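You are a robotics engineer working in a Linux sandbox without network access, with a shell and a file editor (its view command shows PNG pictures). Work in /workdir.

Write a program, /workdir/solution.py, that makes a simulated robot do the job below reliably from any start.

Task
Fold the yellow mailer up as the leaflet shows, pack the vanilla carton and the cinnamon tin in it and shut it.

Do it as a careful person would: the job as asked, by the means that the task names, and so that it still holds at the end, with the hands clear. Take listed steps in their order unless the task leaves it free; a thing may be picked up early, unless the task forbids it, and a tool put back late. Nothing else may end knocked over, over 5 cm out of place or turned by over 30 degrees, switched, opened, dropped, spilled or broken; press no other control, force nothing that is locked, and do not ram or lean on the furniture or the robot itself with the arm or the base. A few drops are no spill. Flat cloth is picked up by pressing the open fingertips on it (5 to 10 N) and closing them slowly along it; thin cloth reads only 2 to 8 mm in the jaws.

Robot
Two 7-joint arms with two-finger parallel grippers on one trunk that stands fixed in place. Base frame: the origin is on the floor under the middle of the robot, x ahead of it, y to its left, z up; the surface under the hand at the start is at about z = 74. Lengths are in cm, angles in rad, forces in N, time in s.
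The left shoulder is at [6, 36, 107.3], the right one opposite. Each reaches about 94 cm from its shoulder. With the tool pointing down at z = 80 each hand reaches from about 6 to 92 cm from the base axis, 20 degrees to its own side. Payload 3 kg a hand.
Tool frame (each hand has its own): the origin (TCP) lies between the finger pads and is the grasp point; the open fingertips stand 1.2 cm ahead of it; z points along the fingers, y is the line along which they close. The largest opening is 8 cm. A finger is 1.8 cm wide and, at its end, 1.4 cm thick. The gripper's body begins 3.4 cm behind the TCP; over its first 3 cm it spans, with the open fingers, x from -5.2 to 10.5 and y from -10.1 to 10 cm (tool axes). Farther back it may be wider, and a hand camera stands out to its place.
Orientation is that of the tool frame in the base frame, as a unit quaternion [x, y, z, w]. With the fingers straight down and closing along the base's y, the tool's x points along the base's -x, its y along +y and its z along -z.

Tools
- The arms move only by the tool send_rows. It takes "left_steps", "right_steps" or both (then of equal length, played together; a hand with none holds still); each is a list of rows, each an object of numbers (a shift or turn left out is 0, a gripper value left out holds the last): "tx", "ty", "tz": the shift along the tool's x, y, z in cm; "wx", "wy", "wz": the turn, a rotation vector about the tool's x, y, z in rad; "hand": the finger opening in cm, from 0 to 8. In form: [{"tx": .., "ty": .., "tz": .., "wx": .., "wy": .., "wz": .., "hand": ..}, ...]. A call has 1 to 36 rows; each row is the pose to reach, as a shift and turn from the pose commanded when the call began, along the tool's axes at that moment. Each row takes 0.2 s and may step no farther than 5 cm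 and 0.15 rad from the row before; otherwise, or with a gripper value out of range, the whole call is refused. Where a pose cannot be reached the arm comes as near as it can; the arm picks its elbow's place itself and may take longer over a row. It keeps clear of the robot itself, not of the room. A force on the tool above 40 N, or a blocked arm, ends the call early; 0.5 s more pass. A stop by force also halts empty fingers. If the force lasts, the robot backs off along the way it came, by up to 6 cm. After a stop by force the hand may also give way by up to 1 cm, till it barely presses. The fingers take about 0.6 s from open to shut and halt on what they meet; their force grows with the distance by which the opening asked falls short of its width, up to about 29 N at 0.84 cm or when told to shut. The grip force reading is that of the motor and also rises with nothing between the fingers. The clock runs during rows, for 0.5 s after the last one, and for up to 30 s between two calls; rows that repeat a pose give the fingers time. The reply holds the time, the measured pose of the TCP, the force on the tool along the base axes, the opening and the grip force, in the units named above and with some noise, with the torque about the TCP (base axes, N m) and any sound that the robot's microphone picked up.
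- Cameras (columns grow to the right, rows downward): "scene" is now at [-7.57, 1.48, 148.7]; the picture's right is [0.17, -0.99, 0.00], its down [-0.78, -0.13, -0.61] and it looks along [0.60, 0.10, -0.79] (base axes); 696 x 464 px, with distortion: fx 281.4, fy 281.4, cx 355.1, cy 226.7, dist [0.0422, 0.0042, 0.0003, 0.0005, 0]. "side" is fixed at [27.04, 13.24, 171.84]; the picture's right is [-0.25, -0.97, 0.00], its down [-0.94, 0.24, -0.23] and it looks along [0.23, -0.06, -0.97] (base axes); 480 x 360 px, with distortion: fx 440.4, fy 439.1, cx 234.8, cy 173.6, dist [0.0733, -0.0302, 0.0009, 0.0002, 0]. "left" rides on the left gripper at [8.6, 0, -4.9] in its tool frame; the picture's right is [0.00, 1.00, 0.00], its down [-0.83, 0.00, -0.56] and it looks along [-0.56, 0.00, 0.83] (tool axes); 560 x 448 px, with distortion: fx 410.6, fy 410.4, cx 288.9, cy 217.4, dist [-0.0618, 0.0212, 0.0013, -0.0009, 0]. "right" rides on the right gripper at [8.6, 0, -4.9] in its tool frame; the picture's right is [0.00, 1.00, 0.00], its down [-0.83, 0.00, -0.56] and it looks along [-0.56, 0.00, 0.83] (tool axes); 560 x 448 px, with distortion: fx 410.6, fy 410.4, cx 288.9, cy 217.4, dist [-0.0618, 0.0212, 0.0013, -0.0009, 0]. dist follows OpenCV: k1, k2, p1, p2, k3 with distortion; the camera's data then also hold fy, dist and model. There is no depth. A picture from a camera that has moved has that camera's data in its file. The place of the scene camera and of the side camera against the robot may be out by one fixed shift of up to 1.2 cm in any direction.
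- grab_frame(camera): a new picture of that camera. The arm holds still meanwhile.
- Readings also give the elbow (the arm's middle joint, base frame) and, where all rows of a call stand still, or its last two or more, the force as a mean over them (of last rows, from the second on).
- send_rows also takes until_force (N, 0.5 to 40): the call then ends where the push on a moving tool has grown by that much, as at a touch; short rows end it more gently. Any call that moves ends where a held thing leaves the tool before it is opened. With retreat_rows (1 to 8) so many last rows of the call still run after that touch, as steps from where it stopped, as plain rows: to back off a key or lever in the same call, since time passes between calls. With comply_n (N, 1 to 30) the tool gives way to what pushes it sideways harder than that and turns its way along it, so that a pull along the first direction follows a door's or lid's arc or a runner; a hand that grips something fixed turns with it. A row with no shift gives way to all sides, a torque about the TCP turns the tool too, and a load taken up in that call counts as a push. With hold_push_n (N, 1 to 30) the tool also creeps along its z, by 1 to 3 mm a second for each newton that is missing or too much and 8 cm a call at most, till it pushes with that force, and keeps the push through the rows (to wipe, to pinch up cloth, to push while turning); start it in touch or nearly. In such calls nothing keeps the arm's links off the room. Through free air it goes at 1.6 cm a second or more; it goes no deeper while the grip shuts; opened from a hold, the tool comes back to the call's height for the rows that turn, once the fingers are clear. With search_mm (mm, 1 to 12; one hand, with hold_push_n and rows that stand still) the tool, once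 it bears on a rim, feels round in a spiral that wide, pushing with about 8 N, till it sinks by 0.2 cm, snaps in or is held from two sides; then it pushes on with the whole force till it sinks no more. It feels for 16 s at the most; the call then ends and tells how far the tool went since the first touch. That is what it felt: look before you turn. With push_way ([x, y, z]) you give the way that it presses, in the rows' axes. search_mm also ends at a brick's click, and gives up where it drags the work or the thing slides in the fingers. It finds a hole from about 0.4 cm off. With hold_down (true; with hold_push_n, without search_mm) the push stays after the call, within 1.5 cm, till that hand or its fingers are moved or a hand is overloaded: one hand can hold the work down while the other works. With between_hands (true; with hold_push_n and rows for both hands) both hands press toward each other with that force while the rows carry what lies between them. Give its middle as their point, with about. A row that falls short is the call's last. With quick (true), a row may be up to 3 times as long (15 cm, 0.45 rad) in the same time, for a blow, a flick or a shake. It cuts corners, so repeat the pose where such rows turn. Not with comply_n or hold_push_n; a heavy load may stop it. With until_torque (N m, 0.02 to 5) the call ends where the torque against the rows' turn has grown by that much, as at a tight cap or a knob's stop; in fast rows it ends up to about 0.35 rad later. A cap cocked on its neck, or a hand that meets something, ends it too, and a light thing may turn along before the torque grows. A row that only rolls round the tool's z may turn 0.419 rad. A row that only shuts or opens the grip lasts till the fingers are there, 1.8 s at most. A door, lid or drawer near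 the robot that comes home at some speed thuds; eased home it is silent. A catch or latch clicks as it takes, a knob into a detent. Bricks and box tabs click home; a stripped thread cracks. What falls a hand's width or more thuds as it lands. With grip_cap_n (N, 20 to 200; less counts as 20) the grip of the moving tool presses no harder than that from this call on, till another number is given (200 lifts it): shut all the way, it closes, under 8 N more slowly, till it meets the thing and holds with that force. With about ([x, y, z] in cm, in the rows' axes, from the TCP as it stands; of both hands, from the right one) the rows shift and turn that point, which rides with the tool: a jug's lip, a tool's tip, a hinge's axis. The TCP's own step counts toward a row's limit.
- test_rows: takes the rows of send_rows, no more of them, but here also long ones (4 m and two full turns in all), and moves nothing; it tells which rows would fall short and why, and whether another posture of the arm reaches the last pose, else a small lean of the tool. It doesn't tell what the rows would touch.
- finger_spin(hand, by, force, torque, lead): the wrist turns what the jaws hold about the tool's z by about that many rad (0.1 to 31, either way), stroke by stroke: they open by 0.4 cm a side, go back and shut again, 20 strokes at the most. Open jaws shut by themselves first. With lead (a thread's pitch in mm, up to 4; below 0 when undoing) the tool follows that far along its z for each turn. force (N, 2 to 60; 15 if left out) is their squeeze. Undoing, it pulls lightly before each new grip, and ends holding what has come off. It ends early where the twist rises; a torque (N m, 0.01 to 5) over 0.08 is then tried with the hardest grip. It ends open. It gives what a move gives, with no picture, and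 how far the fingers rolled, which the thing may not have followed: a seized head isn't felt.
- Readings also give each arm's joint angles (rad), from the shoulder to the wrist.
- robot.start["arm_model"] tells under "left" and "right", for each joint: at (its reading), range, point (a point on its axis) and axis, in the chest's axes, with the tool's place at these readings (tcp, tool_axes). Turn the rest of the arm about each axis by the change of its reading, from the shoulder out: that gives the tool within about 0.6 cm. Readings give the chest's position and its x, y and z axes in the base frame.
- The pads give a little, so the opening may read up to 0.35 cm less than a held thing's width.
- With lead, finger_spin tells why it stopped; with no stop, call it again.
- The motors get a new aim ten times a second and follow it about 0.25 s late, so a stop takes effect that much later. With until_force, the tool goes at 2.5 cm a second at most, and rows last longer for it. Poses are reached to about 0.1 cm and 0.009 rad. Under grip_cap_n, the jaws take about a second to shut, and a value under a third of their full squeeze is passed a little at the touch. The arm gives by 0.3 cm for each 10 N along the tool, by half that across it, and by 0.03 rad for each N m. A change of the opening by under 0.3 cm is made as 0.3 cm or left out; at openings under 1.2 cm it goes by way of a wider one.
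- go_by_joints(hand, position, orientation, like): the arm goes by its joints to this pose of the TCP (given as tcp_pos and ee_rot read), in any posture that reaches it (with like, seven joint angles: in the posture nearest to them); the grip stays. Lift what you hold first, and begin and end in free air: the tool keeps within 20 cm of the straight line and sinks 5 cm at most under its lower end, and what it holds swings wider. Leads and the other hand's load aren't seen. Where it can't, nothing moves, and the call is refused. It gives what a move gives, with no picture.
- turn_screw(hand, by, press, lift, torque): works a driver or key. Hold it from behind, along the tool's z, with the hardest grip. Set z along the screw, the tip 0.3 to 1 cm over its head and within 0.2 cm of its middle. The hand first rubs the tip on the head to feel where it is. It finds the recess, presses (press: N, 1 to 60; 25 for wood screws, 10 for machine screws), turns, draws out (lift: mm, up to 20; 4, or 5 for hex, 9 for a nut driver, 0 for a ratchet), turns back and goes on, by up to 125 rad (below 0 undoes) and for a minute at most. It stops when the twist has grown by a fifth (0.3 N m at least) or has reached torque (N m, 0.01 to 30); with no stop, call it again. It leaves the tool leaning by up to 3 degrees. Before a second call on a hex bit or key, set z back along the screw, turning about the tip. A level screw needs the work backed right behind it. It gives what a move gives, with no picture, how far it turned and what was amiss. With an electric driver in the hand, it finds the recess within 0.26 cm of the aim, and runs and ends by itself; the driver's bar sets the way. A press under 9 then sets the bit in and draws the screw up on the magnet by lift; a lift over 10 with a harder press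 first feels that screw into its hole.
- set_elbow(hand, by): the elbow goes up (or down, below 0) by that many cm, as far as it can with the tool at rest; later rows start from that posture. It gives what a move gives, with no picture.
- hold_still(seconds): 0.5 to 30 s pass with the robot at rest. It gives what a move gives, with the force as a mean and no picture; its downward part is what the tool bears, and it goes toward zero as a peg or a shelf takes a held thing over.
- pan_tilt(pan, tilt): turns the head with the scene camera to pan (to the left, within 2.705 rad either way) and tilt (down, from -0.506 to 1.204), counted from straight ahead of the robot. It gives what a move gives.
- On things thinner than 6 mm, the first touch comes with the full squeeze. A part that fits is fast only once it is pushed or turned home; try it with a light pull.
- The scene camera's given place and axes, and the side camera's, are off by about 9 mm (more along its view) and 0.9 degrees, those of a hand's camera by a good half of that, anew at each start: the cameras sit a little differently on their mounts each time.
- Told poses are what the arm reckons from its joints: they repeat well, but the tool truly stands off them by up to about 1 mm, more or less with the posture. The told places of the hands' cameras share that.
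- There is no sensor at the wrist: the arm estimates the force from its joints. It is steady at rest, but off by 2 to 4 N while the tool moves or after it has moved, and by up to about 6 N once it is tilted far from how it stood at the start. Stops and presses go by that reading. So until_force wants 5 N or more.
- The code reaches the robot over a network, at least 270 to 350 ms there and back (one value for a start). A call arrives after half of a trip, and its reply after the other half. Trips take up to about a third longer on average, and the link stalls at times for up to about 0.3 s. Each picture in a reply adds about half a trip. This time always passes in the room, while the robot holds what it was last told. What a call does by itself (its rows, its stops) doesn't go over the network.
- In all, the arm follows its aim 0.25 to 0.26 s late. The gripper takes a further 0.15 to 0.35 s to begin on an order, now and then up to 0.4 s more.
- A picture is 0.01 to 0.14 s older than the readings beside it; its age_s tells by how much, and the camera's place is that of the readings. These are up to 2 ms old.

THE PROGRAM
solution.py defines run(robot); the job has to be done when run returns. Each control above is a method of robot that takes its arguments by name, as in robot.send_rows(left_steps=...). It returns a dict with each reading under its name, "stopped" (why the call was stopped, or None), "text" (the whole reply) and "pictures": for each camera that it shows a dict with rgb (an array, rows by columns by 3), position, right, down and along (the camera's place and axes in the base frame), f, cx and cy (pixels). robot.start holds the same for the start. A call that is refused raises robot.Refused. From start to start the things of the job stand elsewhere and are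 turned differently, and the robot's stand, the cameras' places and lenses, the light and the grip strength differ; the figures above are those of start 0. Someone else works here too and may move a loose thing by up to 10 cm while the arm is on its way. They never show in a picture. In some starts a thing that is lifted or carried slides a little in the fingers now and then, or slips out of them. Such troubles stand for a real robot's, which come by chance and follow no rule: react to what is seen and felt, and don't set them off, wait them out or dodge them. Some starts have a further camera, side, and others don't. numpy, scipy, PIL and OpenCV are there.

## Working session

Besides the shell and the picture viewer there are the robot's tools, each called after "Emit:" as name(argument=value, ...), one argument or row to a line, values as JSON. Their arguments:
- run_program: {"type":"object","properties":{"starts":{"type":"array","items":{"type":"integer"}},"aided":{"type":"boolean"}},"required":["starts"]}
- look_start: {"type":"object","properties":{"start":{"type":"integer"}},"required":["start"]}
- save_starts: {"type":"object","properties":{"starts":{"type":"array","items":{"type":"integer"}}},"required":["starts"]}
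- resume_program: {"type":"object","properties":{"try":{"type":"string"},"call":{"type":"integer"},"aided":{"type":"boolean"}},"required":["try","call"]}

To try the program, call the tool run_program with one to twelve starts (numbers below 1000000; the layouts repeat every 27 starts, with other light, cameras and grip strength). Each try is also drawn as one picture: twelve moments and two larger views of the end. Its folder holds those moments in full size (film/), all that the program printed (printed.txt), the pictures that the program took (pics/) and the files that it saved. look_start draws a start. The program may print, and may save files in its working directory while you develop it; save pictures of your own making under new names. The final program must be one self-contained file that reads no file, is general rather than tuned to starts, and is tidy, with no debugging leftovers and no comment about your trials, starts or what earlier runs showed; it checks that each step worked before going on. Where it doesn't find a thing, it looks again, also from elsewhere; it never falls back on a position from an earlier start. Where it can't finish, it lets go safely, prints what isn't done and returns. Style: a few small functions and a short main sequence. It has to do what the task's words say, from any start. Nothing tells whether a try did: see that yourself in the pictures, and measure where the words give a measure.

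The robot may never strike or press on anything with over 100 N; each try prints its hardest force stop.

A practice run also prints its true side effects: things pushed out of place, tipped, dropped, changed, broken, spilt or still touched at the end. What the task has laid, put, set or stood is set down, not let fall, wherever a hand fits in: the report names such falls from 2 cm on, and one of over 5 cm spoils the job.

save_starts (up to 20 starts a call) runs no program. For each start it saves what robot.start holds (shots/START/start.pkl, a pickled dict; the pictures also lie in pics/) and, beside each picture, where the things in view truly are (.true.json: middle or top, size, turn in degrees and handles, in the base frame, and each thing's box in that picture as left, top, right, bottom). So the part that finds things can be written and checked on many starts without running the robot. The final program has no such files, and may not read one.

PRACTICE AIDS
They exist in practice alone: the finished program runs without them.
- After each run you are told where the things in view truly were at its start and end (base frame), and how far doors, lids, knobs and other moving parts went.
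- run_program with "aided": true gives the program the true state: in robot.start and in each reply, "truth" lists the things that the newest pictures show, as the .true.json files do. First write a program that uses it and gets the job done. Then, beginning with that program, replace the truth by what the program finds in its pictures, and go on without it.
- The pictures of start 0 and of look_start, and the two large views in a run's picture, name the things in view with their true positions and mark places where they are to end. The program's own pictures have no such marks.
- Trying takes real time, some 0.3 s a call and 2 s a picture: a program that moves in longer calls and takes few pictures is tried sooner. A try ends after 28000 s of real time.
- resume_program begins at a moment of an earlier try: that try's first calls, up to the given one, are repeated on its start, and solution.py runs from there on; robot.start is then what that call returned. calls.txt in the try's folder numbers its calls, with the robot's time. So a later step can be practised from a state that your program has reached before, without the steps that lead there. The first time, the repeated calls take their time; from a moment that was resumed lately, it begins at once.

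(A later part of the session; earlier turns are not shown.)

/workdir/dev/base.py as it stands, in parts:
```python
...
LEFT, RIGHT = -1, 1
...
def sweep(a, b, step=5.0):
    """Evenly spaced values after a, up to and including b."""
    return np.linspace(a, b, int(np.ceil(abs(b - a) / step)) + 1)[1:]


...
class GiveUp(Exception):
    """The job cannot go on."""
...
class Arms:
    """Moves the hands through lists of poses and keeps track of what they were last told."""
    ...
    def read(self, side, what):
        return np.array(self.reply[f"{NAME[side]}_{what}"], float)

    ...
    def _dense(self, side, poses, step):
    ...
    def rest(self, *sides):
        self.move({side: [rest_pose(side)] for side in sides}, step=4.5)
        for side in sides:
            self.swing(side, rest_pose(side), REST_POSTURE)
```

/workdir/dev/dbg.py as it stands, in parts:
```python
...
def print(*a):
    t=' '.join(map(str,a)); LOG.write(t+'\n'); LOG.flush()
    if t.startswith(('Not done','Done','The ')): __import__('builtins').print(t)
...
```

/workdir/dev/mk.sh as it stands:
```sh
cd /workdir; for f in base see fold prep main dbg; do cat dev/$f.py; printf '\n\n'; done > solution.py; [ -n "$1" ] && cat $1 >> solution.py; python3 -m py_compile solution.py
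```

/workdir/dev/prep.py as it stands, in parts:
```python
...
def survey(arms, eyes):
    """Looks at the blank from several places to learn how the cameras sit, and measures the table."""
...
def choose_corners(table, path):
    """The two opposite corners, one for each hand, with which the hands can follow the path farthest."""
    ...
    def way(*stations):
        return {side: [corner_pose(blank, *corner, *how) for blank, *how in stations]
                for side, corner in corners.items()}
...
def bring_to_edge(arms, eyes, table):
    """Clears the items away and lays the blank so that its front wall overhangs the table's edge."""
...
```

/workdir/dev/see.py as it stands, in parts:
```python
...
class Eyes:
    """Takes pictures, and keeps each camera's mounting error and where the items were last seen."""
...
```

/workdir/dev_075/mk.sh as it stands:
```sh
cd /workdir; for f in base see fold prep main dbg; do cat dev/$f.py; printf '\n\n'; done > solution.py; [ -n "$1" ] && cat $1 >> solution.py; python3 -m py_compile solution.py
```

Emit:
resume_program(
  try="083_start8102",
  call=62,
)

```text
start 8102: the program ran to its end; ended at 120 s after 0 calls; force stops 2, the hardest at 42 N; side effects: none; picture: runs/085_start8102/film.png
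truly, at the start (base frame, cm): yellow mailer middle [53.1, -8.4, 74.1], turned 108.0 degrees; vanilla carton middle [62.0, 23.1, 74.8], turned -94.0 degrees; yellow mailer inside top [52.7, -8.5, 74.3], turned 108.0 degrees; cinnamon tin middle [53.4, -35.5, 74.8], turned 124.0 degrees; shredding drum middle [52.5, -54.5, 79.5], turned -90.0 degrees; yellow mailer right inner wall middle [47.3, 9.0, 74.1], turned to 0.0 degrees (shut 90.0, open 0.0); grater housing middle [62.5, -54.0, 79.0], turned -90.0 degrees; yellow mailer right front ear middle [57.5, 4.5, 74.1], turned to -0.0 degrees (shut 90.0, open 0.0); yellow mailer right wall top middle [48.3, 5.9, 74.1], turned to 0.0 degrees (shut 90.0, open 0.0); yellow mailer right outer wall middle [49.4, 2.8, 74.1], turned to -0.0 degrees (shut 90.0, open 0.0); heat dial middle [65.5, 38.5, 74.8], turned -90.0 degrees; hinge pin middle [55.7, 41.5, 74.8], turned -90.0 degrees; yellow mailer left inner wall middle [58.9, -25.8, 74.1], turned to 0.0 degrees (shut 90.0, open 0.0); yellow mailer left wall top middle [57.9, -22.7, 74.1], turned to 0.0 degrees (shut 90.0, open 0.0); yellow dish middle [42.0, -54.0, 76.1], turned -90.0 degrees; yellow mailer right back ear middle [41.9, -0.7, 74.1], turned to 0.0 degrees (shut 90.0, open 0.0)
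truly, at the end (base frame, cm): yellow mailer middle [49.5, 3.1, 74.2], turned 138.0 degrees; vanilla carton middle [66.6, 24.9, 74.8], turned -2.0 degrees; yellow mailer inside top [49.2, 2.8, 74.3], turned 138.0 degrees; cinnamon tin middle [53.4, -35.5, 74.8], turned 124.0 degrees; yellow mailer right front ear middle [46.9, 16.5, 74.2], turned to -0.0 degrees (shut 90.0, open 0.0); yellow mailer left back ear middle [52.1, -10.3, 74.2], turned to 0.0 degrees (shut 90.0, open 0.0); yellow mailer left wall top middle [60.7, -7.0, 74.2], turned to 0.0 degrees (shut 90.0, open 0.0); yellow mailer right wall top middle [38.3, 13.2, 74.2], turned to 0.0 degrees (shut 90.0, open 0.0); yellow mailer left inner wall middle [63.1, -9.1, 74.2], turned to 0.0 degrees (shut 90.0, open 0.0); yellow mailer left outer wall middle [58.3, -4.8, 74.2], turned to -0.0 degrees (shut 90.0, open 0.0); yellow mailer right outer wall middle [40.7, 11.0, 74.2], turned to -0.0 degrees (shut 90.0, open 0.0); yellow mailer right inner wall middle [35.9, 15.4, 74.2], turned to 0.0 degrees (shut 90.0, open 0.0); yellow mailer left lid wing middle [45.7, -15.8, 74.2], turned to 0.0 degrees (shut 90.0, open 0.0); yellow mailer front wall middle [55.1, 9.3, 74.2], turned to 0.0 degrees (shut 90.0, open 0.0); yellow mailer left front ear middle [63.1, 2.0, 74.2], turned to 0.0 degrees (shut 90.0, open 0.0); yellow mailer back wall middle [43.9, -3.1, 74.2], turned to -0.0 degrees (shut 90.0, open 0.0)
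truly, parts that move: yellow mailer right inner wall turns from 90 (shut) to 0 (open) degrees: 0 at the start, 0 to 0 on the way, 0 at the end; yellow mailer right front ear turns from 90 (shut) to 0 (open) degrees: -0 at the start, -0 to -0 on the way, -0 at the end; yellow mailer right wall top turns from 90 (shut) to 0 (open) degrees: 0 at the start, 0 to 0 on the way, 0 at the end; yellow mailer right outer wall turns from 90 (shut) to 0 (open) degrees: -0 at the start, -0 to -0 on the way, -0 at the end; yellow mailer left inner wall turns from 90 (shut) to 0 (open) degrees: 0 at the start, 0 to 0 on the way, 0 at the end; yellow mailer left wall top turns from 90 (shut) to 0 (open) degrees: 0 at the start, 0 to 0 on the way, 0 at the end; yellow mailer right back ear turns from 90 (shut) to 0 (open) degrees: 0 at the start, 0 to 0 on the way, 0 at the end; yellow mailer left back ear turns from 90 (shut) to 0 (open) degrees: 0 at the start, 0 to 0 on the way, 0 at the end
t: 119.8
left_tcp_pos: [43.05, 18.16, 75.36]
left_ee_rot: [0.912, 0.41, -0.001, 0.001]
left_contact_force: [0.0, -0.2, -0.5]
left_ft_torque: [-0.05, -0.1, 0.01]
left_gripper_width: 0.0
left_gripper_force: 33.6
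left_joint angles: [-0.979, 1.11, 1.15, 2.491, -1.597, 0.955, -0.878]
left_elbow: [28.9, 56.5, 118.33]
right_tcp_pos: [56.59, -11.73, 75.39]
right_ee_rot: [-0.413, 0.911, 0.0, 0.0]
right_contact_force: [-1.1, 0.7, 1.2]
right_ft_torque: [0.07, -0.11, -0.15]
right_gripper_width: 0.0
right_gripper_force: 0.1
right_joint angles: [-0.543, 1.033, 0.97, 2.032, -1.241, 0.846, 0.34]
right_elbow: [34.8, -45.41, 119.5]
left joints allow a turn about the tool's z of: [2.618, -2.967]
right joints allow a turn about the tool's z of: [3.142, -4.014]
chest position: [-0.02, 0.01, 107.3]
chest axes: [[1.0, 0.0, 0.0], [0.0, 1.0, 0.0], [0.0, 0.0, 1.0]]
head pan, tilt: [-0.103, 0.873]
stops so far: 2, the hardest at 42 N
stopped in row 5 (right hand): the force on the tool passed its limit at 40 N (the readings are from after the stop); the commanded pose is now the measured one
```

```bash
cd /workdir; cp dev/final_v3.py solution.py
```

```text
(no output)
```

```bash
cd /workdir; cat > dev/x10.py <<'E'
def DBG(*a,**k): pass
_slide=slide_blank
def slide_blank(arms,eyes,table,path):
    c,q=choose_corners(table,path); print(c,len(q))
    pickle.dump((c,[(f.origin,f.axes) for f in q],arms.level),open('slide.pkl','wb'))
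    old=arms._send
    def send(ways,options):
        r=old(ways,options); q=arms.reply
        print('call',{s:len(w) for s,w in ways.items()},q['t'],q['left_contact_force'],q['right_contact_force'],r and r[0])
        if r:
            for a,b in zip(ways[LEFT],ways[RIGHT]): print(a[0].round(2),b[0].round(2),round(np.linalg.norm(a[0]-b[0]),2))
        return r
    arms._send=send
    _slide(arms,eyes,table,path)
    raise GiveUp('end')
def run(robot):
    arms,eyes=Arms(robot),Eyes(robot)
    arms.rest(LEFT,RIGHT); table=survey(arms,eyes); print(arms.level)
    try: bring_to_edge(arms,eyes,table)
    except GiveUp as e: print('Not done',e)
E
sh dev/mk.sh dev/x10.py; grep -n "SAVE\|SHOT" dev/prep.py dev/main.py | head
```

```text
dev/main.py:135:    let_go(arms, place, RIGHT); DBG('tray', place); SHOT('tray', 'scene')
dev/main.py:149:    SHOT('packed', 'scene')  # DEV
dev/main.py:156:        let_go(arms, place, side); SHOT('wing%d' % side, 'scene')
dev/main.py:159:    arms.rest(LEFT, RIGHT); DBG('end'); SHOT('end', 'scene')
dev/main.py:180:        table = survey(arms, eyes); SAVE('table', table); SAVE('errors', eyes.errors); SAVE('level', arms.level)
```

Emit:
run_program(
  starts=[8102],
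  aided=true,
)

```text
start 8102: the program ran to its end; ended at 119 s after 61 calls; force stops 2, the hardest at 48 N; side effects: none; picture: runs/086_start8102/film.png
truly, at the start (base frame, cm): yellow mailer middle [53.1, -8.4, 74.1], turned 108.0 degrees; vanilla carton middle [62.0, 23.1, 74.8], turned -94.0 degrees; yellow mailer inside top [52.7, -8.5, 74.3], turned 108.0 degrees; cinnamon tin middle [53.4, -35.5, 74.8], turned 124.0 degrees; shredding drum middle [52.5, -54.5, 79.5], turned -90.0 degrees; yellow mailer right inner wall middle [47.3, 9.0, 74.1], turned to 0.0 degrees (shut 90.0, open 0.0); grater housing middle [62.5, -54.0, 79.0], turned -90.0 degrees; yellow mailer right front ear middle [57.5, 4.5, 74.1], turned to -0.0 degrees (shut 90.0, open 0.0); yellow mailer right wall top middle [48.3, 5.9, 74.1], turned to 0.0 degrees (shut 90.0, open 0.0); yellow mailer right outer wall middle [49.4, 2.8, 74.1], turned to -0.0 degrees (shut 90.0, open 0.0); heat dial middle [65.5, 38.5, 74.8], turned -90.0 degrees; hinge pin middle [55.7, 41.5, 74.8], turned -90.0 degrees; yellow mailer left inner wall middle [58.9, -25.8, 74.1], turned to 0.0 degrees (shut 90.0, open 0.0); yellow mailer left wall top middle [57.9, -22.7, 74.1], turned to 0.0 degrees (shut 90.0, open 0.0); yellow dish middle [42.0, -54.0, 76.1], turned -90.0 degrees; yellow mailer right back ear middle [41.9, -0.7, 74.1], turned to 0.0 degrees (shut 90.0, open 0.0)
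truly, at the end (base frame, cm): yellow mailer middle [53.0, -8.2, 74.2], turned 108.0 degrees; vanilla carton middle [66.7, 24.9, 74.8], turned -1.0 degrees; yellow mailer inside top [52.6, -8.3, 74.3], turned 108.0 degrees; cinnamon tin middle [53.4, -35.5, 74.8], turned 124.0 degrees; yellow mailer right front ear middle [57.4, 4.7, 74.2], turned to 0.1 degrees (shut 90.0, open 0.0); yellow mailer left back ear middle [48.6, -21.0, 74.2], turned to 0.0 degrees (shut 90.0, open 0.0); yellow mailer right wall top middle [48.3, 6.2, 74.2], turned to 0.0 degrees (shut 90.0, open 0.0); yellow mailer left wall top middle [57.8, -22.5, 74.2], turned to 0.0 degrees (shut 90.0, open 0.0); yellow mailer right outer wall middle [49.3, 3.0, 74.2], turned to -0.0 degrees (shut 90.0, open 0.0); yellow mailer left inner wall middle [58.8, -25.5, 74.2], turned to -0.0 degrees (shut 90.0, open 0.0); yellow mailer right inner wall middle [47.3, 9.2, 74.2], turned to 0.0 degrees (shut 90.0, open 0.0); yellow mailer left outer wall middle [56.7, -19.4, 74.2], turned to -0.0 degrees (shut 90.0, open 0.0); yellow mailer left lid wing middle [40.4, -22.7, 74.2], turned to 0.0 degrees (shut 90.0, open 0.0); yellow mailer front wall middle [60.9, -5.5, 74.2], turned to -0.0 degrees (shut 90.0, open 0.0); yellow mailer right back ear middle [41.8, -0.4, 74.2], turned to 0.0 degrees (shut 90.0, open 0.0); yellow mailer back wall middle [45.1, -10.8, 74.2], turned to -0.0 degrees (shut 90.0, open 0.0)
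truly, parts that move: yellow mailer right inner wall turns from 90 (shut) to 0 (open) degrees: 0 at the start, 0 to 0 on the way, 0 at the end; yellow mailer right front ear turns from 90 (shut) to 0 (open) degrees: -0 at the start, -0 to 0.1 on the way, 0.1 at the end; yellow mailer right wall top turns from 90 (shut) to 0 (open) degrees: 0 at the start, 0 to 0 on the way, 0 at the end; yellow mailer right outer wall turns from 90 (shut) to 0 (open) degrees: -0 at the start, -0 to -0 on the way, -0 at the end; yellow mailer left inner wall turns from 90 (shut) to 0 (open) degrees: 0 at the start, 0 to 0 on the way, -0 at the end; yellow mailer left wall top turns from 90 (shut) to 0 (open) degrees: 0 at the start, 0 to 0 on the way, 0 at the end; yellow mailer right back ear turns from 90 (shut) to 0 (open) degrees: 0 at the start, 0 to 0 on the way, 0 at the end; yellow mailer left outer wall turns from 90 (shut) to 0 (open) degrees: -0 at the start, -0 to -0 on the way, -0 at the end
Not done a hand is blocked
```

```bash
cd /workdir; cp dev/final_v3.py solution.py; cat runs/086_start8102/log.txt
```

```text
touch -1 0.02
touch 1 0.18
calibration 0.8
{-1: array([0.  , 0.  , 0.02]), 1: array([0., 0., 0.])}
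   item cinnamon tin 0.75 0.46 0.047 [ 53.68 -35.53  74.  ] 34.0
   item vanilla carton 0.62 0.17 0.058 [62.12 23.09 74.  ] 178.0
   blank share 0.98
   item vanilla carton 0.62 0.17 0.059 [62.12 23.09 74.  ] 178.0
   pick vanilla carton 178.0 0 2.91
   blank share 0.99
{1: (-1, 'rear', (0, 1, 0)), -1: (1, 'front', (0, -1, 0))} 21
   slide {1: (-1, 'rear', (0, 1, 0)), -1: (1, 'front', (0, -1, 0))} 21
call {1: 8} 104.2 [2.1, 2.6, 1.4] [-0.4, 0.0, 0.3] None
call {-1: 29} 110.9 [-0.8, 3.6, -1.3] [-1.3, 0.9, 0.4] None
call {1: 5, -1: 5} 113.5 [1.1, 1.4, -1.9] [-0.1, -0.5, 1.5] None
   still [-0.05  0.02] 0.2 0.85
call {1: 4, -1: 4} 115.7 [0.8, 2.2, 1.1] [-1.1, -0.4, 2.9] None
  ! 117.4  ['stopped in row 3 (right hand): the force on the tool passed its limit at 40 N (the readings are from after the stop); the commanded pose is now the me']
call {1: 3, -1: 3} 117.4 [1.6, 2.2, 1.5] [-1.1, -0.3, 0.4] stopped in row 3 (right hand): the force on the tool passed its limit at 40 N (the readings are from after the stop); the commanded pose is now the measured one
[55.03  8.89 75.35] [ 51.25 -25.57  75.35] 34.66
[54.81  8.44 75.35] [ 51.47 -25.13  75.35] 33.74
[54.59  8.   75.35] [ 51.69 -24.68  75.35] 32.81
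  ! 119.0  ['stopped in row 2 (right hand): the force on the tool passed its limit at 48 N (the readings are from after the stop); the commanded pose is now the me']
call {1: 2, -1: 2} 119.0 [1.3, 1.5, 0.5] [-1.3, 0.5, -0.6] stopped in row 2 (right hand): the force on the tool passed its limit at 48 N (the readings are from after the stop); the commanded pose is now the measured one
[54.81  8.44 75.35] [ 51.47 -25.13  75.35] 33.74
[54.59  8.   75.35] [ 51.69 -24.68  75.35] 32.81
Not done a hand is blocked
```

```bash
cd /workdir; python3 - <<'E'
import glob,re
seen={}
for f in sorted(glob.glob('runs/*/log.txt')):
    v=re.findall(r'^touch (-?1) (-?[\d.]+)',open(f).read(),re.M)
    if v: seen.setdefault(f.split('start')[1].split('/')[0],[]).append([float(x[1]) for x in v])
for k,v in seen.items(): print(k,v)
E
grep -n "def touch" -A14 dev/base.py
```

```text
33 [[0.01, -0.02]]
49 [[0.02, 0.1]]
54 [[0.01, 0.01]]
55 [[0.08, -0.04]]
56 [[0.03, 0.0]]
57 [[0.03, -0.05]]
59 [[0.02, 0.03]]
61 [[0.04, 0.01]]
62 [[0.04, 0.08]]
64 [[0.05, 0.01]]
67 [[0.0, -0.07]]
73 [[0.0, 0.05]]
77 [[0.03, 0.02]]
80 [[0.05, 0.04]]
100 [[0.02, 0.02], [0.04, 0.02]]
104 [[0.06, 0.04]]
107 [[-0.08, 0.0], [-0.09, 0.02]]
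81 [[0.09, 0.02]]
83 [[0.11, 0.09]]
84 [[0.1, 0.01], [0.09, 0.0]]
85 [[0.01, 0.04]]
86 [[0.05, 0.09]]
88 [[0.0, 0.04]]
89 [[0.07, 0.0]]
91 [[0.05, 0.01], [0.05, 0.03]]
108 [[0.02, 0.02]]
110 [[-0.02, 0.01]]
114 [[0.08, 0.03]]
117 [[0.01, 0.0]]
120 [[0.0, -0.04]]
122 [[0.01, 0.01]]
125 [[-0.03, 0.03]]
128 [[0.1, 0.04]]
5406 [[0.01, 0.05], [0.02, 0.06]]
5400 [[0.02, -0.01]]
5402 [[0.03, 0.01]]
8102 [[0.02, 0.18]]
178:    def touch(self, side, height):
179-        """Presses the fingertips lightly on a surface of known height below them, to learn the arm's error in z."""
180-        p, r = self.aim[side]
181-        self.move({side: [(np.r_[p[:2], height + TIP + 0.3], r, 0)]}, step=4)
182-        self.shift(side, (0, 0, -0.52), step=0.06)
183-        error = self.pose(side)[0][2] - TIP - height
184-        print('touch', side, round(error, 2))  # DEV
185-        if abs(error) < 0.16:
186-            self.level[side] += (0, 0, error)
187-            self.aim[side] = self.aim[side][0] - (0, 0, error), r
188-        self.move({side: [(p, r, None)]}, step=4)
189-
190-    def swing(self, side, pose, posture):
191-        """Goes through free air to a pose, with the arm as near to this posture as it can be."""
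192-        for _ in range(5):
```

```bash
cd /workdir; grep -n "def _dense" -B1 -A50 dev/base.py; grep -n "_dense" dev/*.py | grep -v "final_\|good_\|lib"
```

```text
116-
117:    def _dense(self, side, poses, step):
118-        (p0, r0), rows = self.aim[side], []
119-        for p, r, grip in poses:
120-            spin = Rot.from_matrix(r0.T @ r).as_rotvec()
121-            n = int(max(1, np.ceil(max(np.linalg.norm(p - p0) / step, np.linalg.norm(spin) / 0.14) - 1e-6)))
122-            rows += [(p0 + (p - p0) * i / n, r0 @ Rot.from_rotvec(spin * i / n).as_matrix(), grip)
123-                     for i in range(1, n + 1)]
124-            p0, r0 = p, r
125-        return rows
126-
127-    def _row(self, side, p, r, grip):
128-        p0, r0 = self.aim[side]
129-        values = [*(r0.T @ (p - p0)), *Rot.from_matrix(r0.T @ r).as_rotvec()]
130-        row = dict(zip(("tx", "ty", "tz", "wx", "wy", "wz"), map(float, values)))
131-        return row if grip is None else dict(row, hand=float(grip))
132-
133-    def _send(self, ways, options):
134-        steps = {NAME[side] + "_steps": [self._row(side, *row) for row in rows] for side, rows in ways.items()}
135-        self.reply = self.robot.send_rows(**steps, **options)
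136-        self.clicks += self.reply["text"].count("click")
137-        if self.reply["stopped"] or "out of reach" in self.reply["text"]: print('  !', self.reply['t'], [self.reply[h + '_joint angles'] for h in NAME.values()] if 'body' in self.reply['text'] else '', [l[:150] for l in self.reply['text'].split('\n') if 'stopped' in l or 'reach' in l])  # DEV
138-        [print('  ~', self.reply['t'], l[:150]) for l in self.reply['text'].split('\n') if re.search('click|sound|thud|crack|heard', l)]  # DEV
139-        if self.reply["stopped"] or "out of reach" in self.reply["text"]:
140-            self.aim = {side: self.pose(side) for side in NAME}
141-        else:
142-            self.aim.update({side: rows[-1][:2] for side, rows in ways.items()})
143-        return re.search(r"stopped in row (\d+)(.*)", self.reply["text"])
144-
145-    def move(self, ways, step=3.0, patience=4, **options):
146-        """Plays the poses of one or both hands, going on gently after a stop; tells if until_force ended them."""
147-        ways = {side: self._dense(side, poses, step) for side, poses in ways.items()}
148-        count = max(map(len, ways.values()))
149-        ways = {side: rows + rows[-1:] * (count - len(rows)) for side, rows in ways.items()}
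150-        for first in range(0, count, 36):
151-            idle = {side: [(*self.aim[side], None)] for side in NAME if side not in ways}
152-            stop = self._send({side: rows[first:first + 36] for side, rows in ways.items()}, options)
153-            if stop and "as was asked" in stop[2]:
154-                return True
155-            if stop:
156-                harmless = "left the tool" in stop[2]
157-                patience -= 1 if harmless or "robot's body" in stop[2] else 3
158-                require(patience >= 0, "a hand is blocked")
159-                rest = {side: rows[first + max(int(stop[1]) - 2, 0):] for side, rows in ways.items()}
160-                return self.move(rest | idle, 4.9 if harmless else 1.0, patience, **options)
161-        return False
162-
163-    def shift(self, side, by, step=3.0, **options):
164-        p, r = self.aim[side]
165-        return self.move({side: [(p + by, r, None)]}, step, **options)
166-
167-    def grip(self, side, opening, **options):
dev/base.py:117:    def _dense(self, side, poses, step):
dev/base.py:147:        ways = {side: self._dense(side, poses, step) for side, poses in ways.items()}
```

```bash
cd /workdir; cp dev/base.py dev/base_v3.txt; cp dev/prep.py dev/prep_v3.txt; python3 - <<'E'
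p='/workdir/dev/base.py'; s=open(p).read()
i=s.index('    def _dense'); j=s.index('    def _row')
s=s[:i]+'''    def _dense(self, ways, step):
        """Short rows through the poses, with both hands keeping in step."""
        rows = {side: [(*self.aim[side], None)] for side in ways}
        for k in range(max(map(len, ways.values()))):
            legs, length = {}, 1
            for side, poses in ways.items():
                (p0, r0, _), (p, r, grip) = rows[side][-1], poses[min(k, len(poses) - 1)]
                spin = Rot.from_matrix(r0.T @ r).as_rotvec()
                legs[side] = p0, r0, p - p0, spin, grip
                length = max(length, np.linalg.norm(p - p0) / step, np.linalg.norm(spin) / 0.14)
            for side, (p0, r0, shift, spin, grip) in legs.items():
                rows[side] += [(p0 + shift * t, r0 @ Rot.from_rotvec(spin * t).as_matrix(), grip)
                               for t in sweep(0, 1, 1 / (length - 1e-6))]
        return {side: way[1:] for side, way in rows.items()}

'''+s[j:]
s=s.replace('''        ways = {side: self._dense(side, poses, step) for side, poses in ways.items()}
        count = max(map(len, ways.values()))
        ways = {side: rows + rows[-1:] * (count - len(rows)) for side, rows in ways.items()}
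        for first in range(0, count, 36):
''','''        ways = self._dense(ways, step)
        for first in range(0, max(map(len, ways.values())), 36):
''')
s=s.replace("if abs(error) < 0.16:","if -0.16 < error < 0.4:")
open(p,'w').write(s)
E
python3 - <<'E'
import numpy as np,sys
exec(open('/workdir/dev/base.py').read())
new=Arms._dense
ns={}; exec(open('/workdir/dev/base_v3.txt').read(),ns); old=ns['Arms']._dense
class A: pass
rng=np.random.default_rng(0); worst=0
for _ in range(500):
    a=A(); a.aim={1:(rng.normal(size=3),Rot.random().as_matrix())}
    poses=[]; p,r=a.aim[1]
    for k in range(rng.integers(1,6)):
        if rng.random()<.7: p=p+rng.choice([rng.normal(size=3)*3,np.array([0,0,3.]),np.array([0,6.,0])]); r=r@Rot.from_rotvec(rng.normal(size=3)*.1*rng.integers(2)).as_matrix()
        poses.append((p,r,k))
    st=rng.choice([3,.5,.12,1.5]); x=old(a,1,poses,st); y=new(a,{1:poses},st)[1]
    assert len(x)==len(y)
    worst=max(worst,max(np.abs(u[0]-v[0]).max()+np.abs(u[1]-v[1]).max()+abs(u[2]-v[2]) for u,v in zip(x,y)))
print(worst)
E
grep -n "if still_there(eyes, path" -B3 -A14 dev/prep.py; sh dev/mk.sh
```

```text
3.774758283725532e-15
279-    for side, (above,) in way((path[0], 1.2, 13)).items():
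280-        arms.move({side: [(rest_pose(side)[0], *above[1:]), above]}, step=4.5)
281-    arms.move(way((path[0], 1.2, 0.8)))
282:    if still_there(eyes, path[0]):
283-        arms.move(way((path[0], 1.2)), step=0.2)
284-        arms.move(way((path[0],)), step=0.5); DBG('caged')
285-        arms.move(way(*[(blank,) for blank in path])); DBG('slid', path[-1])
286-        arms.move(way((path[-1], 0.8), (path[-1], 1.2, 1.5)), step=0.5)
287-    arms.move({side: [(p + (0, 0, 11), r, None), (rest_pose(side)[0], r, None)]
288-               for side, (p, r) in arms.aim.items()}, step=4.5)
289-    arms.rest(LEFT, RIGHT)
290-
291-
292-def bring_to_edge(arms, eyes, table):
293-    """Clears the items away and lays the blank so that its front wall overhangs the table's edge."""
294-    goal = Frame.flat(max(table.front + HALF_DEPTH, 36), lane(table), TABLE_Z, -90)
295-    for _ in range(14):
296-        places = {item: where_is(arms, eyes, table, item) for item in (TIN, CARTON)}
```

Emit:
run_program(
  starts=[8102],
  aided=true,
)

```text
start 8102: the program ran to its end; ended at 889 s after 413 calls; force stops 1, the hardest at 42 N; side effects: none; picture: runs/087_start8102/film.png
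truly, at the start (base frame, cm): yellow mailer middle [53.1, -8.4, 74.1], turned 108.0 degrees; vanilla carton middle [62.0, 23.1, 74.8], turned -94.0 degrees; yellow mailer inside top [52.7, -8.5, 74.3], turned 108.0 degrees; cinnamon tin middle [53.4, -35.5, 74.8], turned 124.0 degrees; shredding drum middle [52.5, -54.5, 79.5], turned -90.0 degrees; yellow mailer right inner wall middle [47.3, 9.0, 74.1], turned to 0.0 degrees (shut 90.0, open 0.0); grater housing middle [62.5, -54.0, 79.0], turned -90.0 degrees; yellow mailer right front ear middle [57.5, 4.5, 74.1], turned to -0.0 degrees (shut 90.0, open 0.0); yellow mailer right wall top middle [48.3, 5.9, 74.1], turned to 0.0 degrees (shut 90.0, open 0.0); yellow mailer right outer wall middle [49.4, 2.8, 74.1], turned to -0.0 degrees (shut 90.0, open 0.0); heat dial middle [65.5, 38.5, 74.8], turned -90.0 degrees; hinge pin middle [55.7, 41.5, 74.8], turned -90.0 degrees; yellow mailer left inner wall middle [58.9, -25.8, 74.1], turned to 0.0 degrees (shut 90.0, open 0.0); yellow mailer left wall top middle [57.9, -22.7, 74.1], turned to 0.0 degrees (shut 90.0, open 0.0); yellow dish middle [42.0, -54.0, 76.1], turned -90.0 degrees; yellow mailer right back ear middle [41.9, -0.7, 74.1], turned to 0.0 degrees (shut 90.0, open 0.0)
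truly, at the end (base frame, cm): vanilla carton middle [50.1, 0.9, 75.1], turned 0.0 degrees; heat dial middle [65.5, 38.5, 74.8], turned -90.0 degrees; hinge pin middle [55.7, 41.5, 74.8], turned -90.0 degrees; grater housing middle [62.5, -54.0, 79.0], turned -90.0 degrees; shredding drum middle [52.5, -54.5, 79.5], turned -90.0 degrees; drip tray middle [56.7, 51.0, 75.0], turned -90.0 degrees; overflow ring middle [72.0, 48.5, 74.5], turned -90.0 degrees; yellow dish middle [42.0, -54.0, 76.1], turned -90.0 degrees; yellow mailer right wall top middle [49.6, -10.5, 80.0], turned to 93.8 degrees (shut 90.0, open 0.0); grater column middle [43.5, -66.0, 77.7], turned -90.0 degrees; yellow mailer right outer wall middle [49.6, -10.9, 77.1], turned to 89.6 degrees (shut 90.0, open 0.0); yellow mailer right inner wall middle [49.6, -10.1, 77.1], turned to 85.5 degrees (shut 90.0, open 0.0); yellow mailer left wall top middle [49.5, 6.5, 80.1], turned to 90.3 degrees (shut 90.0, open 0.0); grater base middle [58.5, -73.0, 76.0], turned -90.0 degrees; yellow mailer left outer wall middle [49.5, 6.9, 77.1], turned to 89.5 degrees (shut 90.0, open 0.0); yellow mailer left inner wall middle [49.5, 6.1, 77.1], turned to 89.0 degrees (shut 90.0, open 0.0)
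truly, parts that move: yellow mailer right inner wall turns from 90 (shut) to 0 (open) degrees: 0 at the start, 0 to 109.6 on the way, 85.5 at the end; yellow mailer right front ear turns from 90 (shut) to 0 (open) degrees: -0 at the start, -0 to 165.3 on the way, 89.5 at the end; yellow mailer right wall top turns from 90 (shut) to 0 (open) degrees: 0 at the start, 0 to 98.4 on the way, 93.8 at the end; yellow mailer right outer wall turns from 90 (shut) to 0 (open) degrees: -0 at the start, -2.7 to 90.4 on the way, 89.6 at the end; yellow mailer left inner wall turns from 90 (shut) to 0 (open) degrees: 0 at the start, 0 to 108 on the way, 89 at the end; yellow mailer left wall top turns from 90 (shut) to 0 (open) degrees: 0 at the start, 0 to 91.1 on the way, 90.3 at the end; yellow mailer right back ear turns from 90 (shut) to 0 (open) degrees: 0 at the start, -0.5 to 152.8 on the way, 89.4 at the end; yellow mailer left outer wall turns from 90 (shut) to 0 (open) degrees: -0 at the start, -2.8 to 90.4 on the way, 89.5 at the end
Done: the mailer is folded, packed and shut.
```

```bash
cd /workdir; cp dev/final_v3.py solution.py; grep -n "touch\|!\|slid\|blank err\|squeezed\|pressed\|seated\|Done\|Not\|end" runs/087_start8102/log.txt | cut -c1-200
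```

```text
1:touch -1 0.04
2:touch 1 0.17
7:75 blank err -0.05 0.06 yaw -0.6  L -1,0,-2 8.0 R -1,1,0 7.95 
13:129 blank err -0.06 0.07 yaw -0.6  L 1,1,-1 8.0 R -2,0,0 7.95  [vanilla 66.8 24.9 74.8 y-1 t0]
14:   slide {1: (-1, 'rear', (0, 1, 0)), -1: (1, 'front', (0, -1, 0))} 21
16:153 slid err -0.06 0.02 yaw -0.8  L 0,3,-3 0.0 R 0,1,1 0.0 
18:165 blank err -0.02 -0.04 yaw -0.5  L 1,2,0 0.0 R 0,2,1 0.0 
19:   slide {1: (-1, 'wing', (0, 1, 0)), -1: (1, 'front', (0, -1, 0))} 9
21:186 slid err 0.06 0.66 yaw -3.1  L -1,3,-1 0.0 R 1,-2,0 0.0 
23:198 blank err 0.02 0.02 yaw -0.3  L 1,0,1 0.0 R -1,1,0 0.0 
24:   slide {1: (1, 'wing', (1, 0, 0)), -1: (-1, 'front', (0, -1, 0))} 22
26:220 slid err -0.04 0.06 yaw -0.2  L 3,4,-1 0.0 R -2,0,0 0.0 
28:232 blank err 0.00 -0.04 yaw 0.0  L 0,1,0 0.0 R -1,1,1 0.0 
29:   slide {-1: (-1, 'rear', (1, 0, 0)), 1: (1, 'front', (1, 0, 0))} 5
31:252 slid err 0.00 0.65 yaw 1.0  L 2,2,0 0.0 R 0,0,0 0.0 
33:268 blank err -0.07 -0.00 yaw -0.7  L 2,2,-2 0.0 R -1,2,0 0.0 
37:302 blank err -0.06 0.00 yaw -0.7  L 1,1,0 0.0 R -1,0,0 8.0  [cinnamo 66.6 -25.0 74.8 y0 t0]
44:  ! 368.3  ['stopped in row 13 (left hand): the force on the tool passed its limit at 42 N (the readings are from after the stop); the commanded pose is now the me']
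54:  ! 517.9  ['stopped in row 4 (right hand): the held thing left the tool; the commanded pose is now the measured one']
55:522 squeezed 49.9 -2.0 74.5 y-90 t2 bw=85.6 fw=90.8 riw=110 rwt=70 L 1,-1,11 0.28 R -1,4,-5 0.96 
57:527 pressed 49.9 -2.0 74.1 y-90 t0 riw=99 rwt=81 L 3,-4,8 0.28 R -2,1,16 0.95 
58:532 seated 49.8 -1.9 74.1 y-91 t0 riw=88 rwt=92 L 1,0,9 0.28 R -5,0,16 3.05 
64:  ! 619.6  ['stopped in row 4 (left hand): the held thing left the tool; the commanded pose is now the measured one']
65:624 squeezed 49.6 -1.7 74.5 y-90 t1 liw=108 lwt=72 L 4,4,-6 0.94 R -2,-4,4 0.29 
67:628 pressed 49.6 -1.9 74.2 y-90 t0 bw=89.2 liw=100 lwt=81 L 0,8,20 0.95 R -1,-4,1 0.29 
68:633 seated 49.6 -1.7 74.1 y-90 t0 liw=89 L 0,2,15 3.05 R -1,1,1 0.29 
103:888 end 49.5 -2.0 74.1 y-90 t0  L 0,3,0 7.51 R -1,1,1 5.96 
105:Done: the mailer is folded, packed and shut.
```

```bash
cd /workdir; sed -n '7,13p;37,52p;69,105p' runs/087_start8102/log.txt | cut -c1-220; awk '$2>350 && $2<380' runs/087_start8102/calls.txt; grep -l "passed its limit" runs/0[5-8]*/log.txt | xargs grep -B1 -A1 "passed its limit" | cut -c1-170 | tail -40
```

```text
75 blank err -0.05 0.06 yaw -0.6  L -1,0,-2 8.0 R -1,1,0 7.95 
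   item vanilla carton 0.61 0.17 0.058 [62.04 23.09 74.  ] 178.0
   pick vanilla carton 178.0 0 0.0
   item vanilla carton 0.6 0.09 0.02 [62.77 15.03 74.  ] 178.0
   pick vanilla carton 178.0 0 2.9
   blank share 0.99
129 blank err -0.06 0.07 yaw -0.6  L 1,1,-1 8.0 R -2,0,0 7.95  [vanilla 66.8 24.9 74.8 y-1 t0]
302 blank err -0.06 0.00 yaw -0.7  L 1,1,0 0.0 R -1,0,0 8.0  [cinnamo 66.6 -25.0 74.8 y0 t0]
322 pinned err -0.06 0.00 yaw -0.7  L 1,1,0 7.99 R -1,-4,21 7.99 
   still [-0.05 -0.08] 0.1 0.48
328 near err -0.05 0.20 yaw -0.7 fw=54.9 L -4,1,-5 2.06 R 1,-2,21 7.99 
332 shut err -0.15 0.10 yaw -0.7 fw=58.5 L 3,0,0 0.28 R 0,0,20 7.99 
342 up err -0.15 0.10 yaw 0.3 fw=88.6 L 2,4,2 0.28 R -4,-1,10 7.98 
350 most 49.7 0.4 77.8 y-88 t140 bw=138.2 fw=-13.0 L 3,2,15 0.28 R 0,0,8 7.99 
  ! 368.3  ['stopped in row 13 (left hand): the force on the tool passed its limit at 42 N (the readings are from after the stop); the commanded pose is now the me']
370 down err -0.20 -0.05 yaw 0.0 bw=59.7 fw=89.4 L 0,2,4 0.28 R -1,1,2 8.0 
402 ears err -0.20 -0.05 yaw 0.0 bw=65.9 rbe=80 rfe=86 L -1,1,5 0.28 R -2,1,1 5.97 
414 back err -0.20 -0.05 yaw 0.0 fw=90.1 row=24 L 0,3,6 0.28 R -2,1,1 5.97 
431 handed err -0.20 -0.15 yaw 0.0 bw=65.1 L 1,2,0 2.98 R 1,2,2 0.29 
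474 handed err -0.20 -0.05 yaw 0.0 fw=84.2 lbe=82 row=19 L 2,1,1 0.28 R -1,0,2 2.99 
483 pushed 49.7 -1.8 74.2 y-90 t0 bw=89.2 L 0,2,-1 0.28 R 3,2,0 7.99 
486 trapped 49.7 -1.8 74.2 y-90 t0 fw=91.7 L -4,4,10 0.28 R 4,0,0 7.98 
497 raised 49.9 -1.9 74.2 y-90 t0 bw=88.2 rbe=89 rfe=89 row=89 L -2,2,11 0.28 R 1,-2,1 0.0 
642 out err -0.30 -0.15 yaw 0.0 lwt=90 L -1,0,-1 3.05 R -1,0,1 0.29 
651 up err -0.30 -0.15 yaw 0.0  L 1,1,-1 3.05 R -1,2,0 8.0 
659 tray err -0.30 -0.15 yaw 0.0  L 1,4,0 3.05 R 0,2,0 8.0 
   item vanilla carton 0.6 0.19 0.066 [66.73 25.17 74.  ] 88.0
   pick vanilla carton -92.0 0.0 2.9
   box [0.22 0.05] 0.2 share 0.95 False False
673 found err -0.08 -0.10 yaw -0.2  L 1,3,1 2.9 R -1,1,0 8.0 
681 lowered 49.6 -1.7 74.1 y-90 t0  L 2,2,-2 2.9 R 0,0,0 8.0  [vanilla 50.1 1.2 75.6 y-1 t6]
690 packed 49.6 -1.7 74.1 y-90 t0  L 1,2,-1 3.9 R 0,0,0 8.0 
   box [0.   0.01] 0.2 share 0.96 True False
690 found err -0.08 -0.09 yaw -0.5  L 1,2,-1 3.9 R 0,0,0 8.0 
   item cinnamon tin 0.75 0.47 0.045 [ 67.08 -24.95  74.  ] 90.0
   pick cinnamon tin -90.0 0.0 4.14
   box [-0.02  0.02] 0.1 share 0.96 True False
702 found err -0.09 -0.08 yaw -0.5  L 1,0,0 3.9 R -2,1,1 4.14 
711 lowered 49.6 -1.7 74.1 y-90 t0  L 0,1,-1 3.9 R -1,1,1 4.14  [cinnamo 49.6 -5.0 75.6 y0 t6]
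719 packed 49.6 -1.7 74.1 y-90 t0  L -1,4,0 3.9 R 0,1,1 5.14 
   box [0.01 0.02] -0.3 share 0.96 True True
719 found err -0.09 -0.05 yaw -0.2  L -1,4,0 3.9 R 0,1,1 5.14 
734 taken err -0.09 -0.15 yaw -0.2  L -1,2,1 3.9 R 0,1,0 0.28 
748 wing3 49.6 -2.0 74.2 y-90 t0 llw=172 L -3,5,-2 0.68 R 2,-1,0 0.28 
767 tuck2 49.4 -1.8 74.1 y-89 t0 l=11 llw=96 tf=95 L 2,3,5 5.98 R -3,0,1 0.29 
783 up err -0.10 -0.15 yaw 0.0 bw=90.1 l=1 tf=49 L 2,2,0 3.98 R 1,2,1 7.98 
   box [0.1  0.13] 0.7 share 0.91 True True
791 found err -0.00 -0.02 yaw -0.7  L 2,3,-1 3.98 R 1,2,2 7.98 
805 taken err -0.00 -0.02 yaw 0.3  L -1,3,-1 0.29 R -1,0,1 7.98 
818 wing3 49.7 -1.9 74.1 y-90 t0 rlw=172 tf=41 L 0,4,0 0.28 R 1,-1,3 0.66 
835 up err -0.00 -0.05 yaw 0.0 rlw=97 L -1,4,-2 8.0 R -1,0,0 3.16 
   box [0.07 0.01] 0.5 share 0.95 True True
842 found err 0.07 -0.04 yaw -0.5  L 3,2,-2 8.0 R -1,0,1 3.16 
852 press 49.7 -2.0 74.1 y-90 t0 rwt=94 L 0,1,0 8.0 R 5,2,16 5.96 
862 shut1 49.7 -2.0 74.1 y-90 t0 bw=91.3 l=15 rwt=95 tf=112 L 0,1,5 4.23 R 4,1,17 5.97 
869 shut4 49.7 -2.0 74.1 y-90 t0 bw=90.5 l=65 L -1,0,6 4.99 R 2,-1,18 5.96 
880 shut6 49.5 -2.0 74.1 y-90 t0 fw=89.3 l=91 rwt=94 tf=88 L 0,1,6 7.51 R 2,1,-1 5.96 
888 end 49.5 -2.0 74.1 y-90 t0  L 0,3,0 7.51 R -1,1,1 5.96 
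   lid [1. 1.] [ 0.  -0.2  0. ] 0.7576275
Done: the mailer is folded, packed and shut.
171 350.2 s grab_frame
172 353.5 s send_rows
173 359.2 s send_rows
174 361.2 s send_rows
175 362.5 s go_by_joints
176 365.0 s send_rows
177 368.3 s send_rows
178 369.6 s send_rows
179 370.0 s grab_frame
180 374.0 s send_rows
181 376.2 s send_rows
182 378.5 s send_rows
runs/058_start83/log.txt-390 most 49.3 0.3 77.8 y-89 t138 bw=138.3 fw=-11.1 low=-4 row=-4 L 12,-3,24 0.26 R -2,3,6 8.0 
runs/058_start83/log.txt:  ! 407.6  ['stopped in row 12 (left hand): the force on the tool passed its limit at 44 N (the readings are from after the stop); the commanded 
runs/058_start83/log.txt-409 down err -0.40 0.30 yaw 0.0 bw=59.2 fw=87.2 low=0 row=1 L 0,5,21 0.28 R -1,-1,-2 8.0 
--
runs/058_start84/log.txt-   item vanilla carton 0.45 0.19 0.023 [45.11 -7.41 74.  ] 6.0
runs/058_start84/log.txt:  ! 672.6  ['stopped in row 20 (left hand): the force on the tool passed its limit at 50 N (the readings are from after the stop); the commanded 
runs/058_start84/log.txt:  ! 674.2  ['stopped in row 4 (left hand): the force on the tool passed its limit at 59 N (the readings are from after the stop); the commanded p
runs/058_start84/log.txt-Not done: pack the vanilla carton, pack the cinnamon tin, shut the mailer (a hand is blocked).
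--
runs/058_start91/log.txt-   item vanilla carton 0.62 0.16 0.016 [46.66 -1.77 74.  ] 2.0
runs/058_start91/log.txt:  ! 661.8  ['stopped in row 19 (left hand): the force on the tool passed its limit at 57 N (the readings are from after the stop); the commanded 
runs/058_start91/log.txt:  ! 663.4  ['stopped in row 4 (left hand): the force on the tool passed its limit at 56 N (the readings are from after the stop); the commanded p
runs/058_start91/log.txt-Not done: pack the vanilla carton, pack the cinnamon tin, shut the mailer (a hand is blocked).
--
runs/063_start100/log.txt-      grip 14.7
runs/063_start100/log.txt:  ! 539.9  ['stopped in row 3 (left hand): the force on the tool passed its limit at 58 N (the readings are from after the stop); the commanded 
runs/063_start100/log.txt-loose+pressed low=88.9 lwt=87.3 liw=77.5 L 0,-2,13 2.17 R -1,2,-1 0.3
--
runs/071_start86/log.txt-  ! 646.4  ["stopped in row 23 (left hand): the force on the tool changed by as much as was asked; the commanded pose now lies on the row's line,
runs/071_start86/log.txt:  ! 648.3  ['stopped in row 6 (left hand): the force on the tool passed its limit at 40 N (the readings are from after the stop); the commanded p
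runs/071_start86/log.txt:  ! 649.7  ['stopped in row 3 (left hand): the force on the tool passed its limit at 40 N (the readings are from after the stop); the commanded p
runs/071_start86/log.txt-Not done a hand is blocked
--
runs/075_start128/log.txt-336 ears err -0.20 0.00 yaw 0.0 bw=65.9 fw=89.6 rbe=80 rfe=84 L 0,0,6 0.24 R 0,2,0 5.96 
runs/075_start128/log.txt:  ! 344.4  ['stopped in row 11 (left hand): the force on the tool passed its limit at 40 N (the readings are from after the stop); the commanded
runs/075_start128/log.txt-346 back err -0.30 0.00 yaw 0.0 fw=90.8 row=23 L 0,0,6 0.24 R 0,0,0 5.96 
--
runs/086_start8102/log.txt-call {1: 4, -1: 4} 115.7 [0.8, 2.2, 1.1] [-1.1, -0.4, 2.9] None
runs/086_start8102/log.txt:  ! 117.4  ['stopped in row 3 (right hand): the force on the tool passed its limit at 40 N (the readings are from after the stop); the commande
runs/086_start8102/log.txt:call {1: 3, -1: 3} 117.4 [1.6, 2.2, 1.5] [-1.1, -0.3, 0.4] stopped in row 3 (right hand): the force on the tool passed its limit at 40 N (the r
runs/086_start8102/log.txt-[55.03  8.89 75.35] [ 51.25 -25.57  75.35] 34.66
--
runs/086_start8102/log.txt-[54.59  8.   75.35] [ 51.69 -24.68  75.35] 32.81
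runs/086_start8102/log.txt:  ! 119.0  ['stopped in row 2 (right hand): the force on the tool passed its limit at 48 N (the readings are from after the stop); the commande
runs/086_start8102/log.txt:call {1: 2, -1: 2} 119.0 [1.3, 1.5, 0.5] [-1.3, 0.5, -0.6] stopped in row 2 (right hand): the force on the tool passed its limit at 48 N (the r
runs/086_start8102/log.txt-[54.81  8.44 75.35] [ 51.47 -25.13  75.35] 33.74
--
runs/087_start8102/log.txt-350 most 49.7 0.4 77.8 y-88 t140 bw=138.2 fw=-13.0 L 3,2,15 0.28 R 0,0,8 7.99 
runs/087_start8102/log.txt:  ! 368.3  ['stopped in row 13 (left hand): the force on the tool passed its limit at 42 N (the readings are from after the stop); the commande
runs/087_start8102/log.txt-370 down err -0.20 -0.05 yaw 0.0 bw=59.7 fw=89.4 L 0,2,4 0.28 R -1,1,2 8.0 
```

```bash
cd /workdir; grep -n "np.interp(f, (0, 45), (80, 45))" -B3 -A4 dev/fold.py
```

```text
77-    arms.rest(RIGHT)
78-    arms.move({LEFT: [wall_pose(box.shifted((0, 0, 2)), LEFT, 100, 90),
79-                      wall_pose(place.shifted((0, 0, 3)), LEFT, 45, 55)]}); DBG('air')
80:    arms.move({LEFT: [wall_pose(place, LEFT, np.interp(f, (0, 45), (80, 45)), f) for f in sweep(50, 0)] +
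81-                     [wall_pose(place, LEFT, a) for a in sweep(80, 90)]}); DBG('down', place)
82-    require(arms.pinches(LEFT), "the mailer slipped while its back wall was folded")
83-
84-
```

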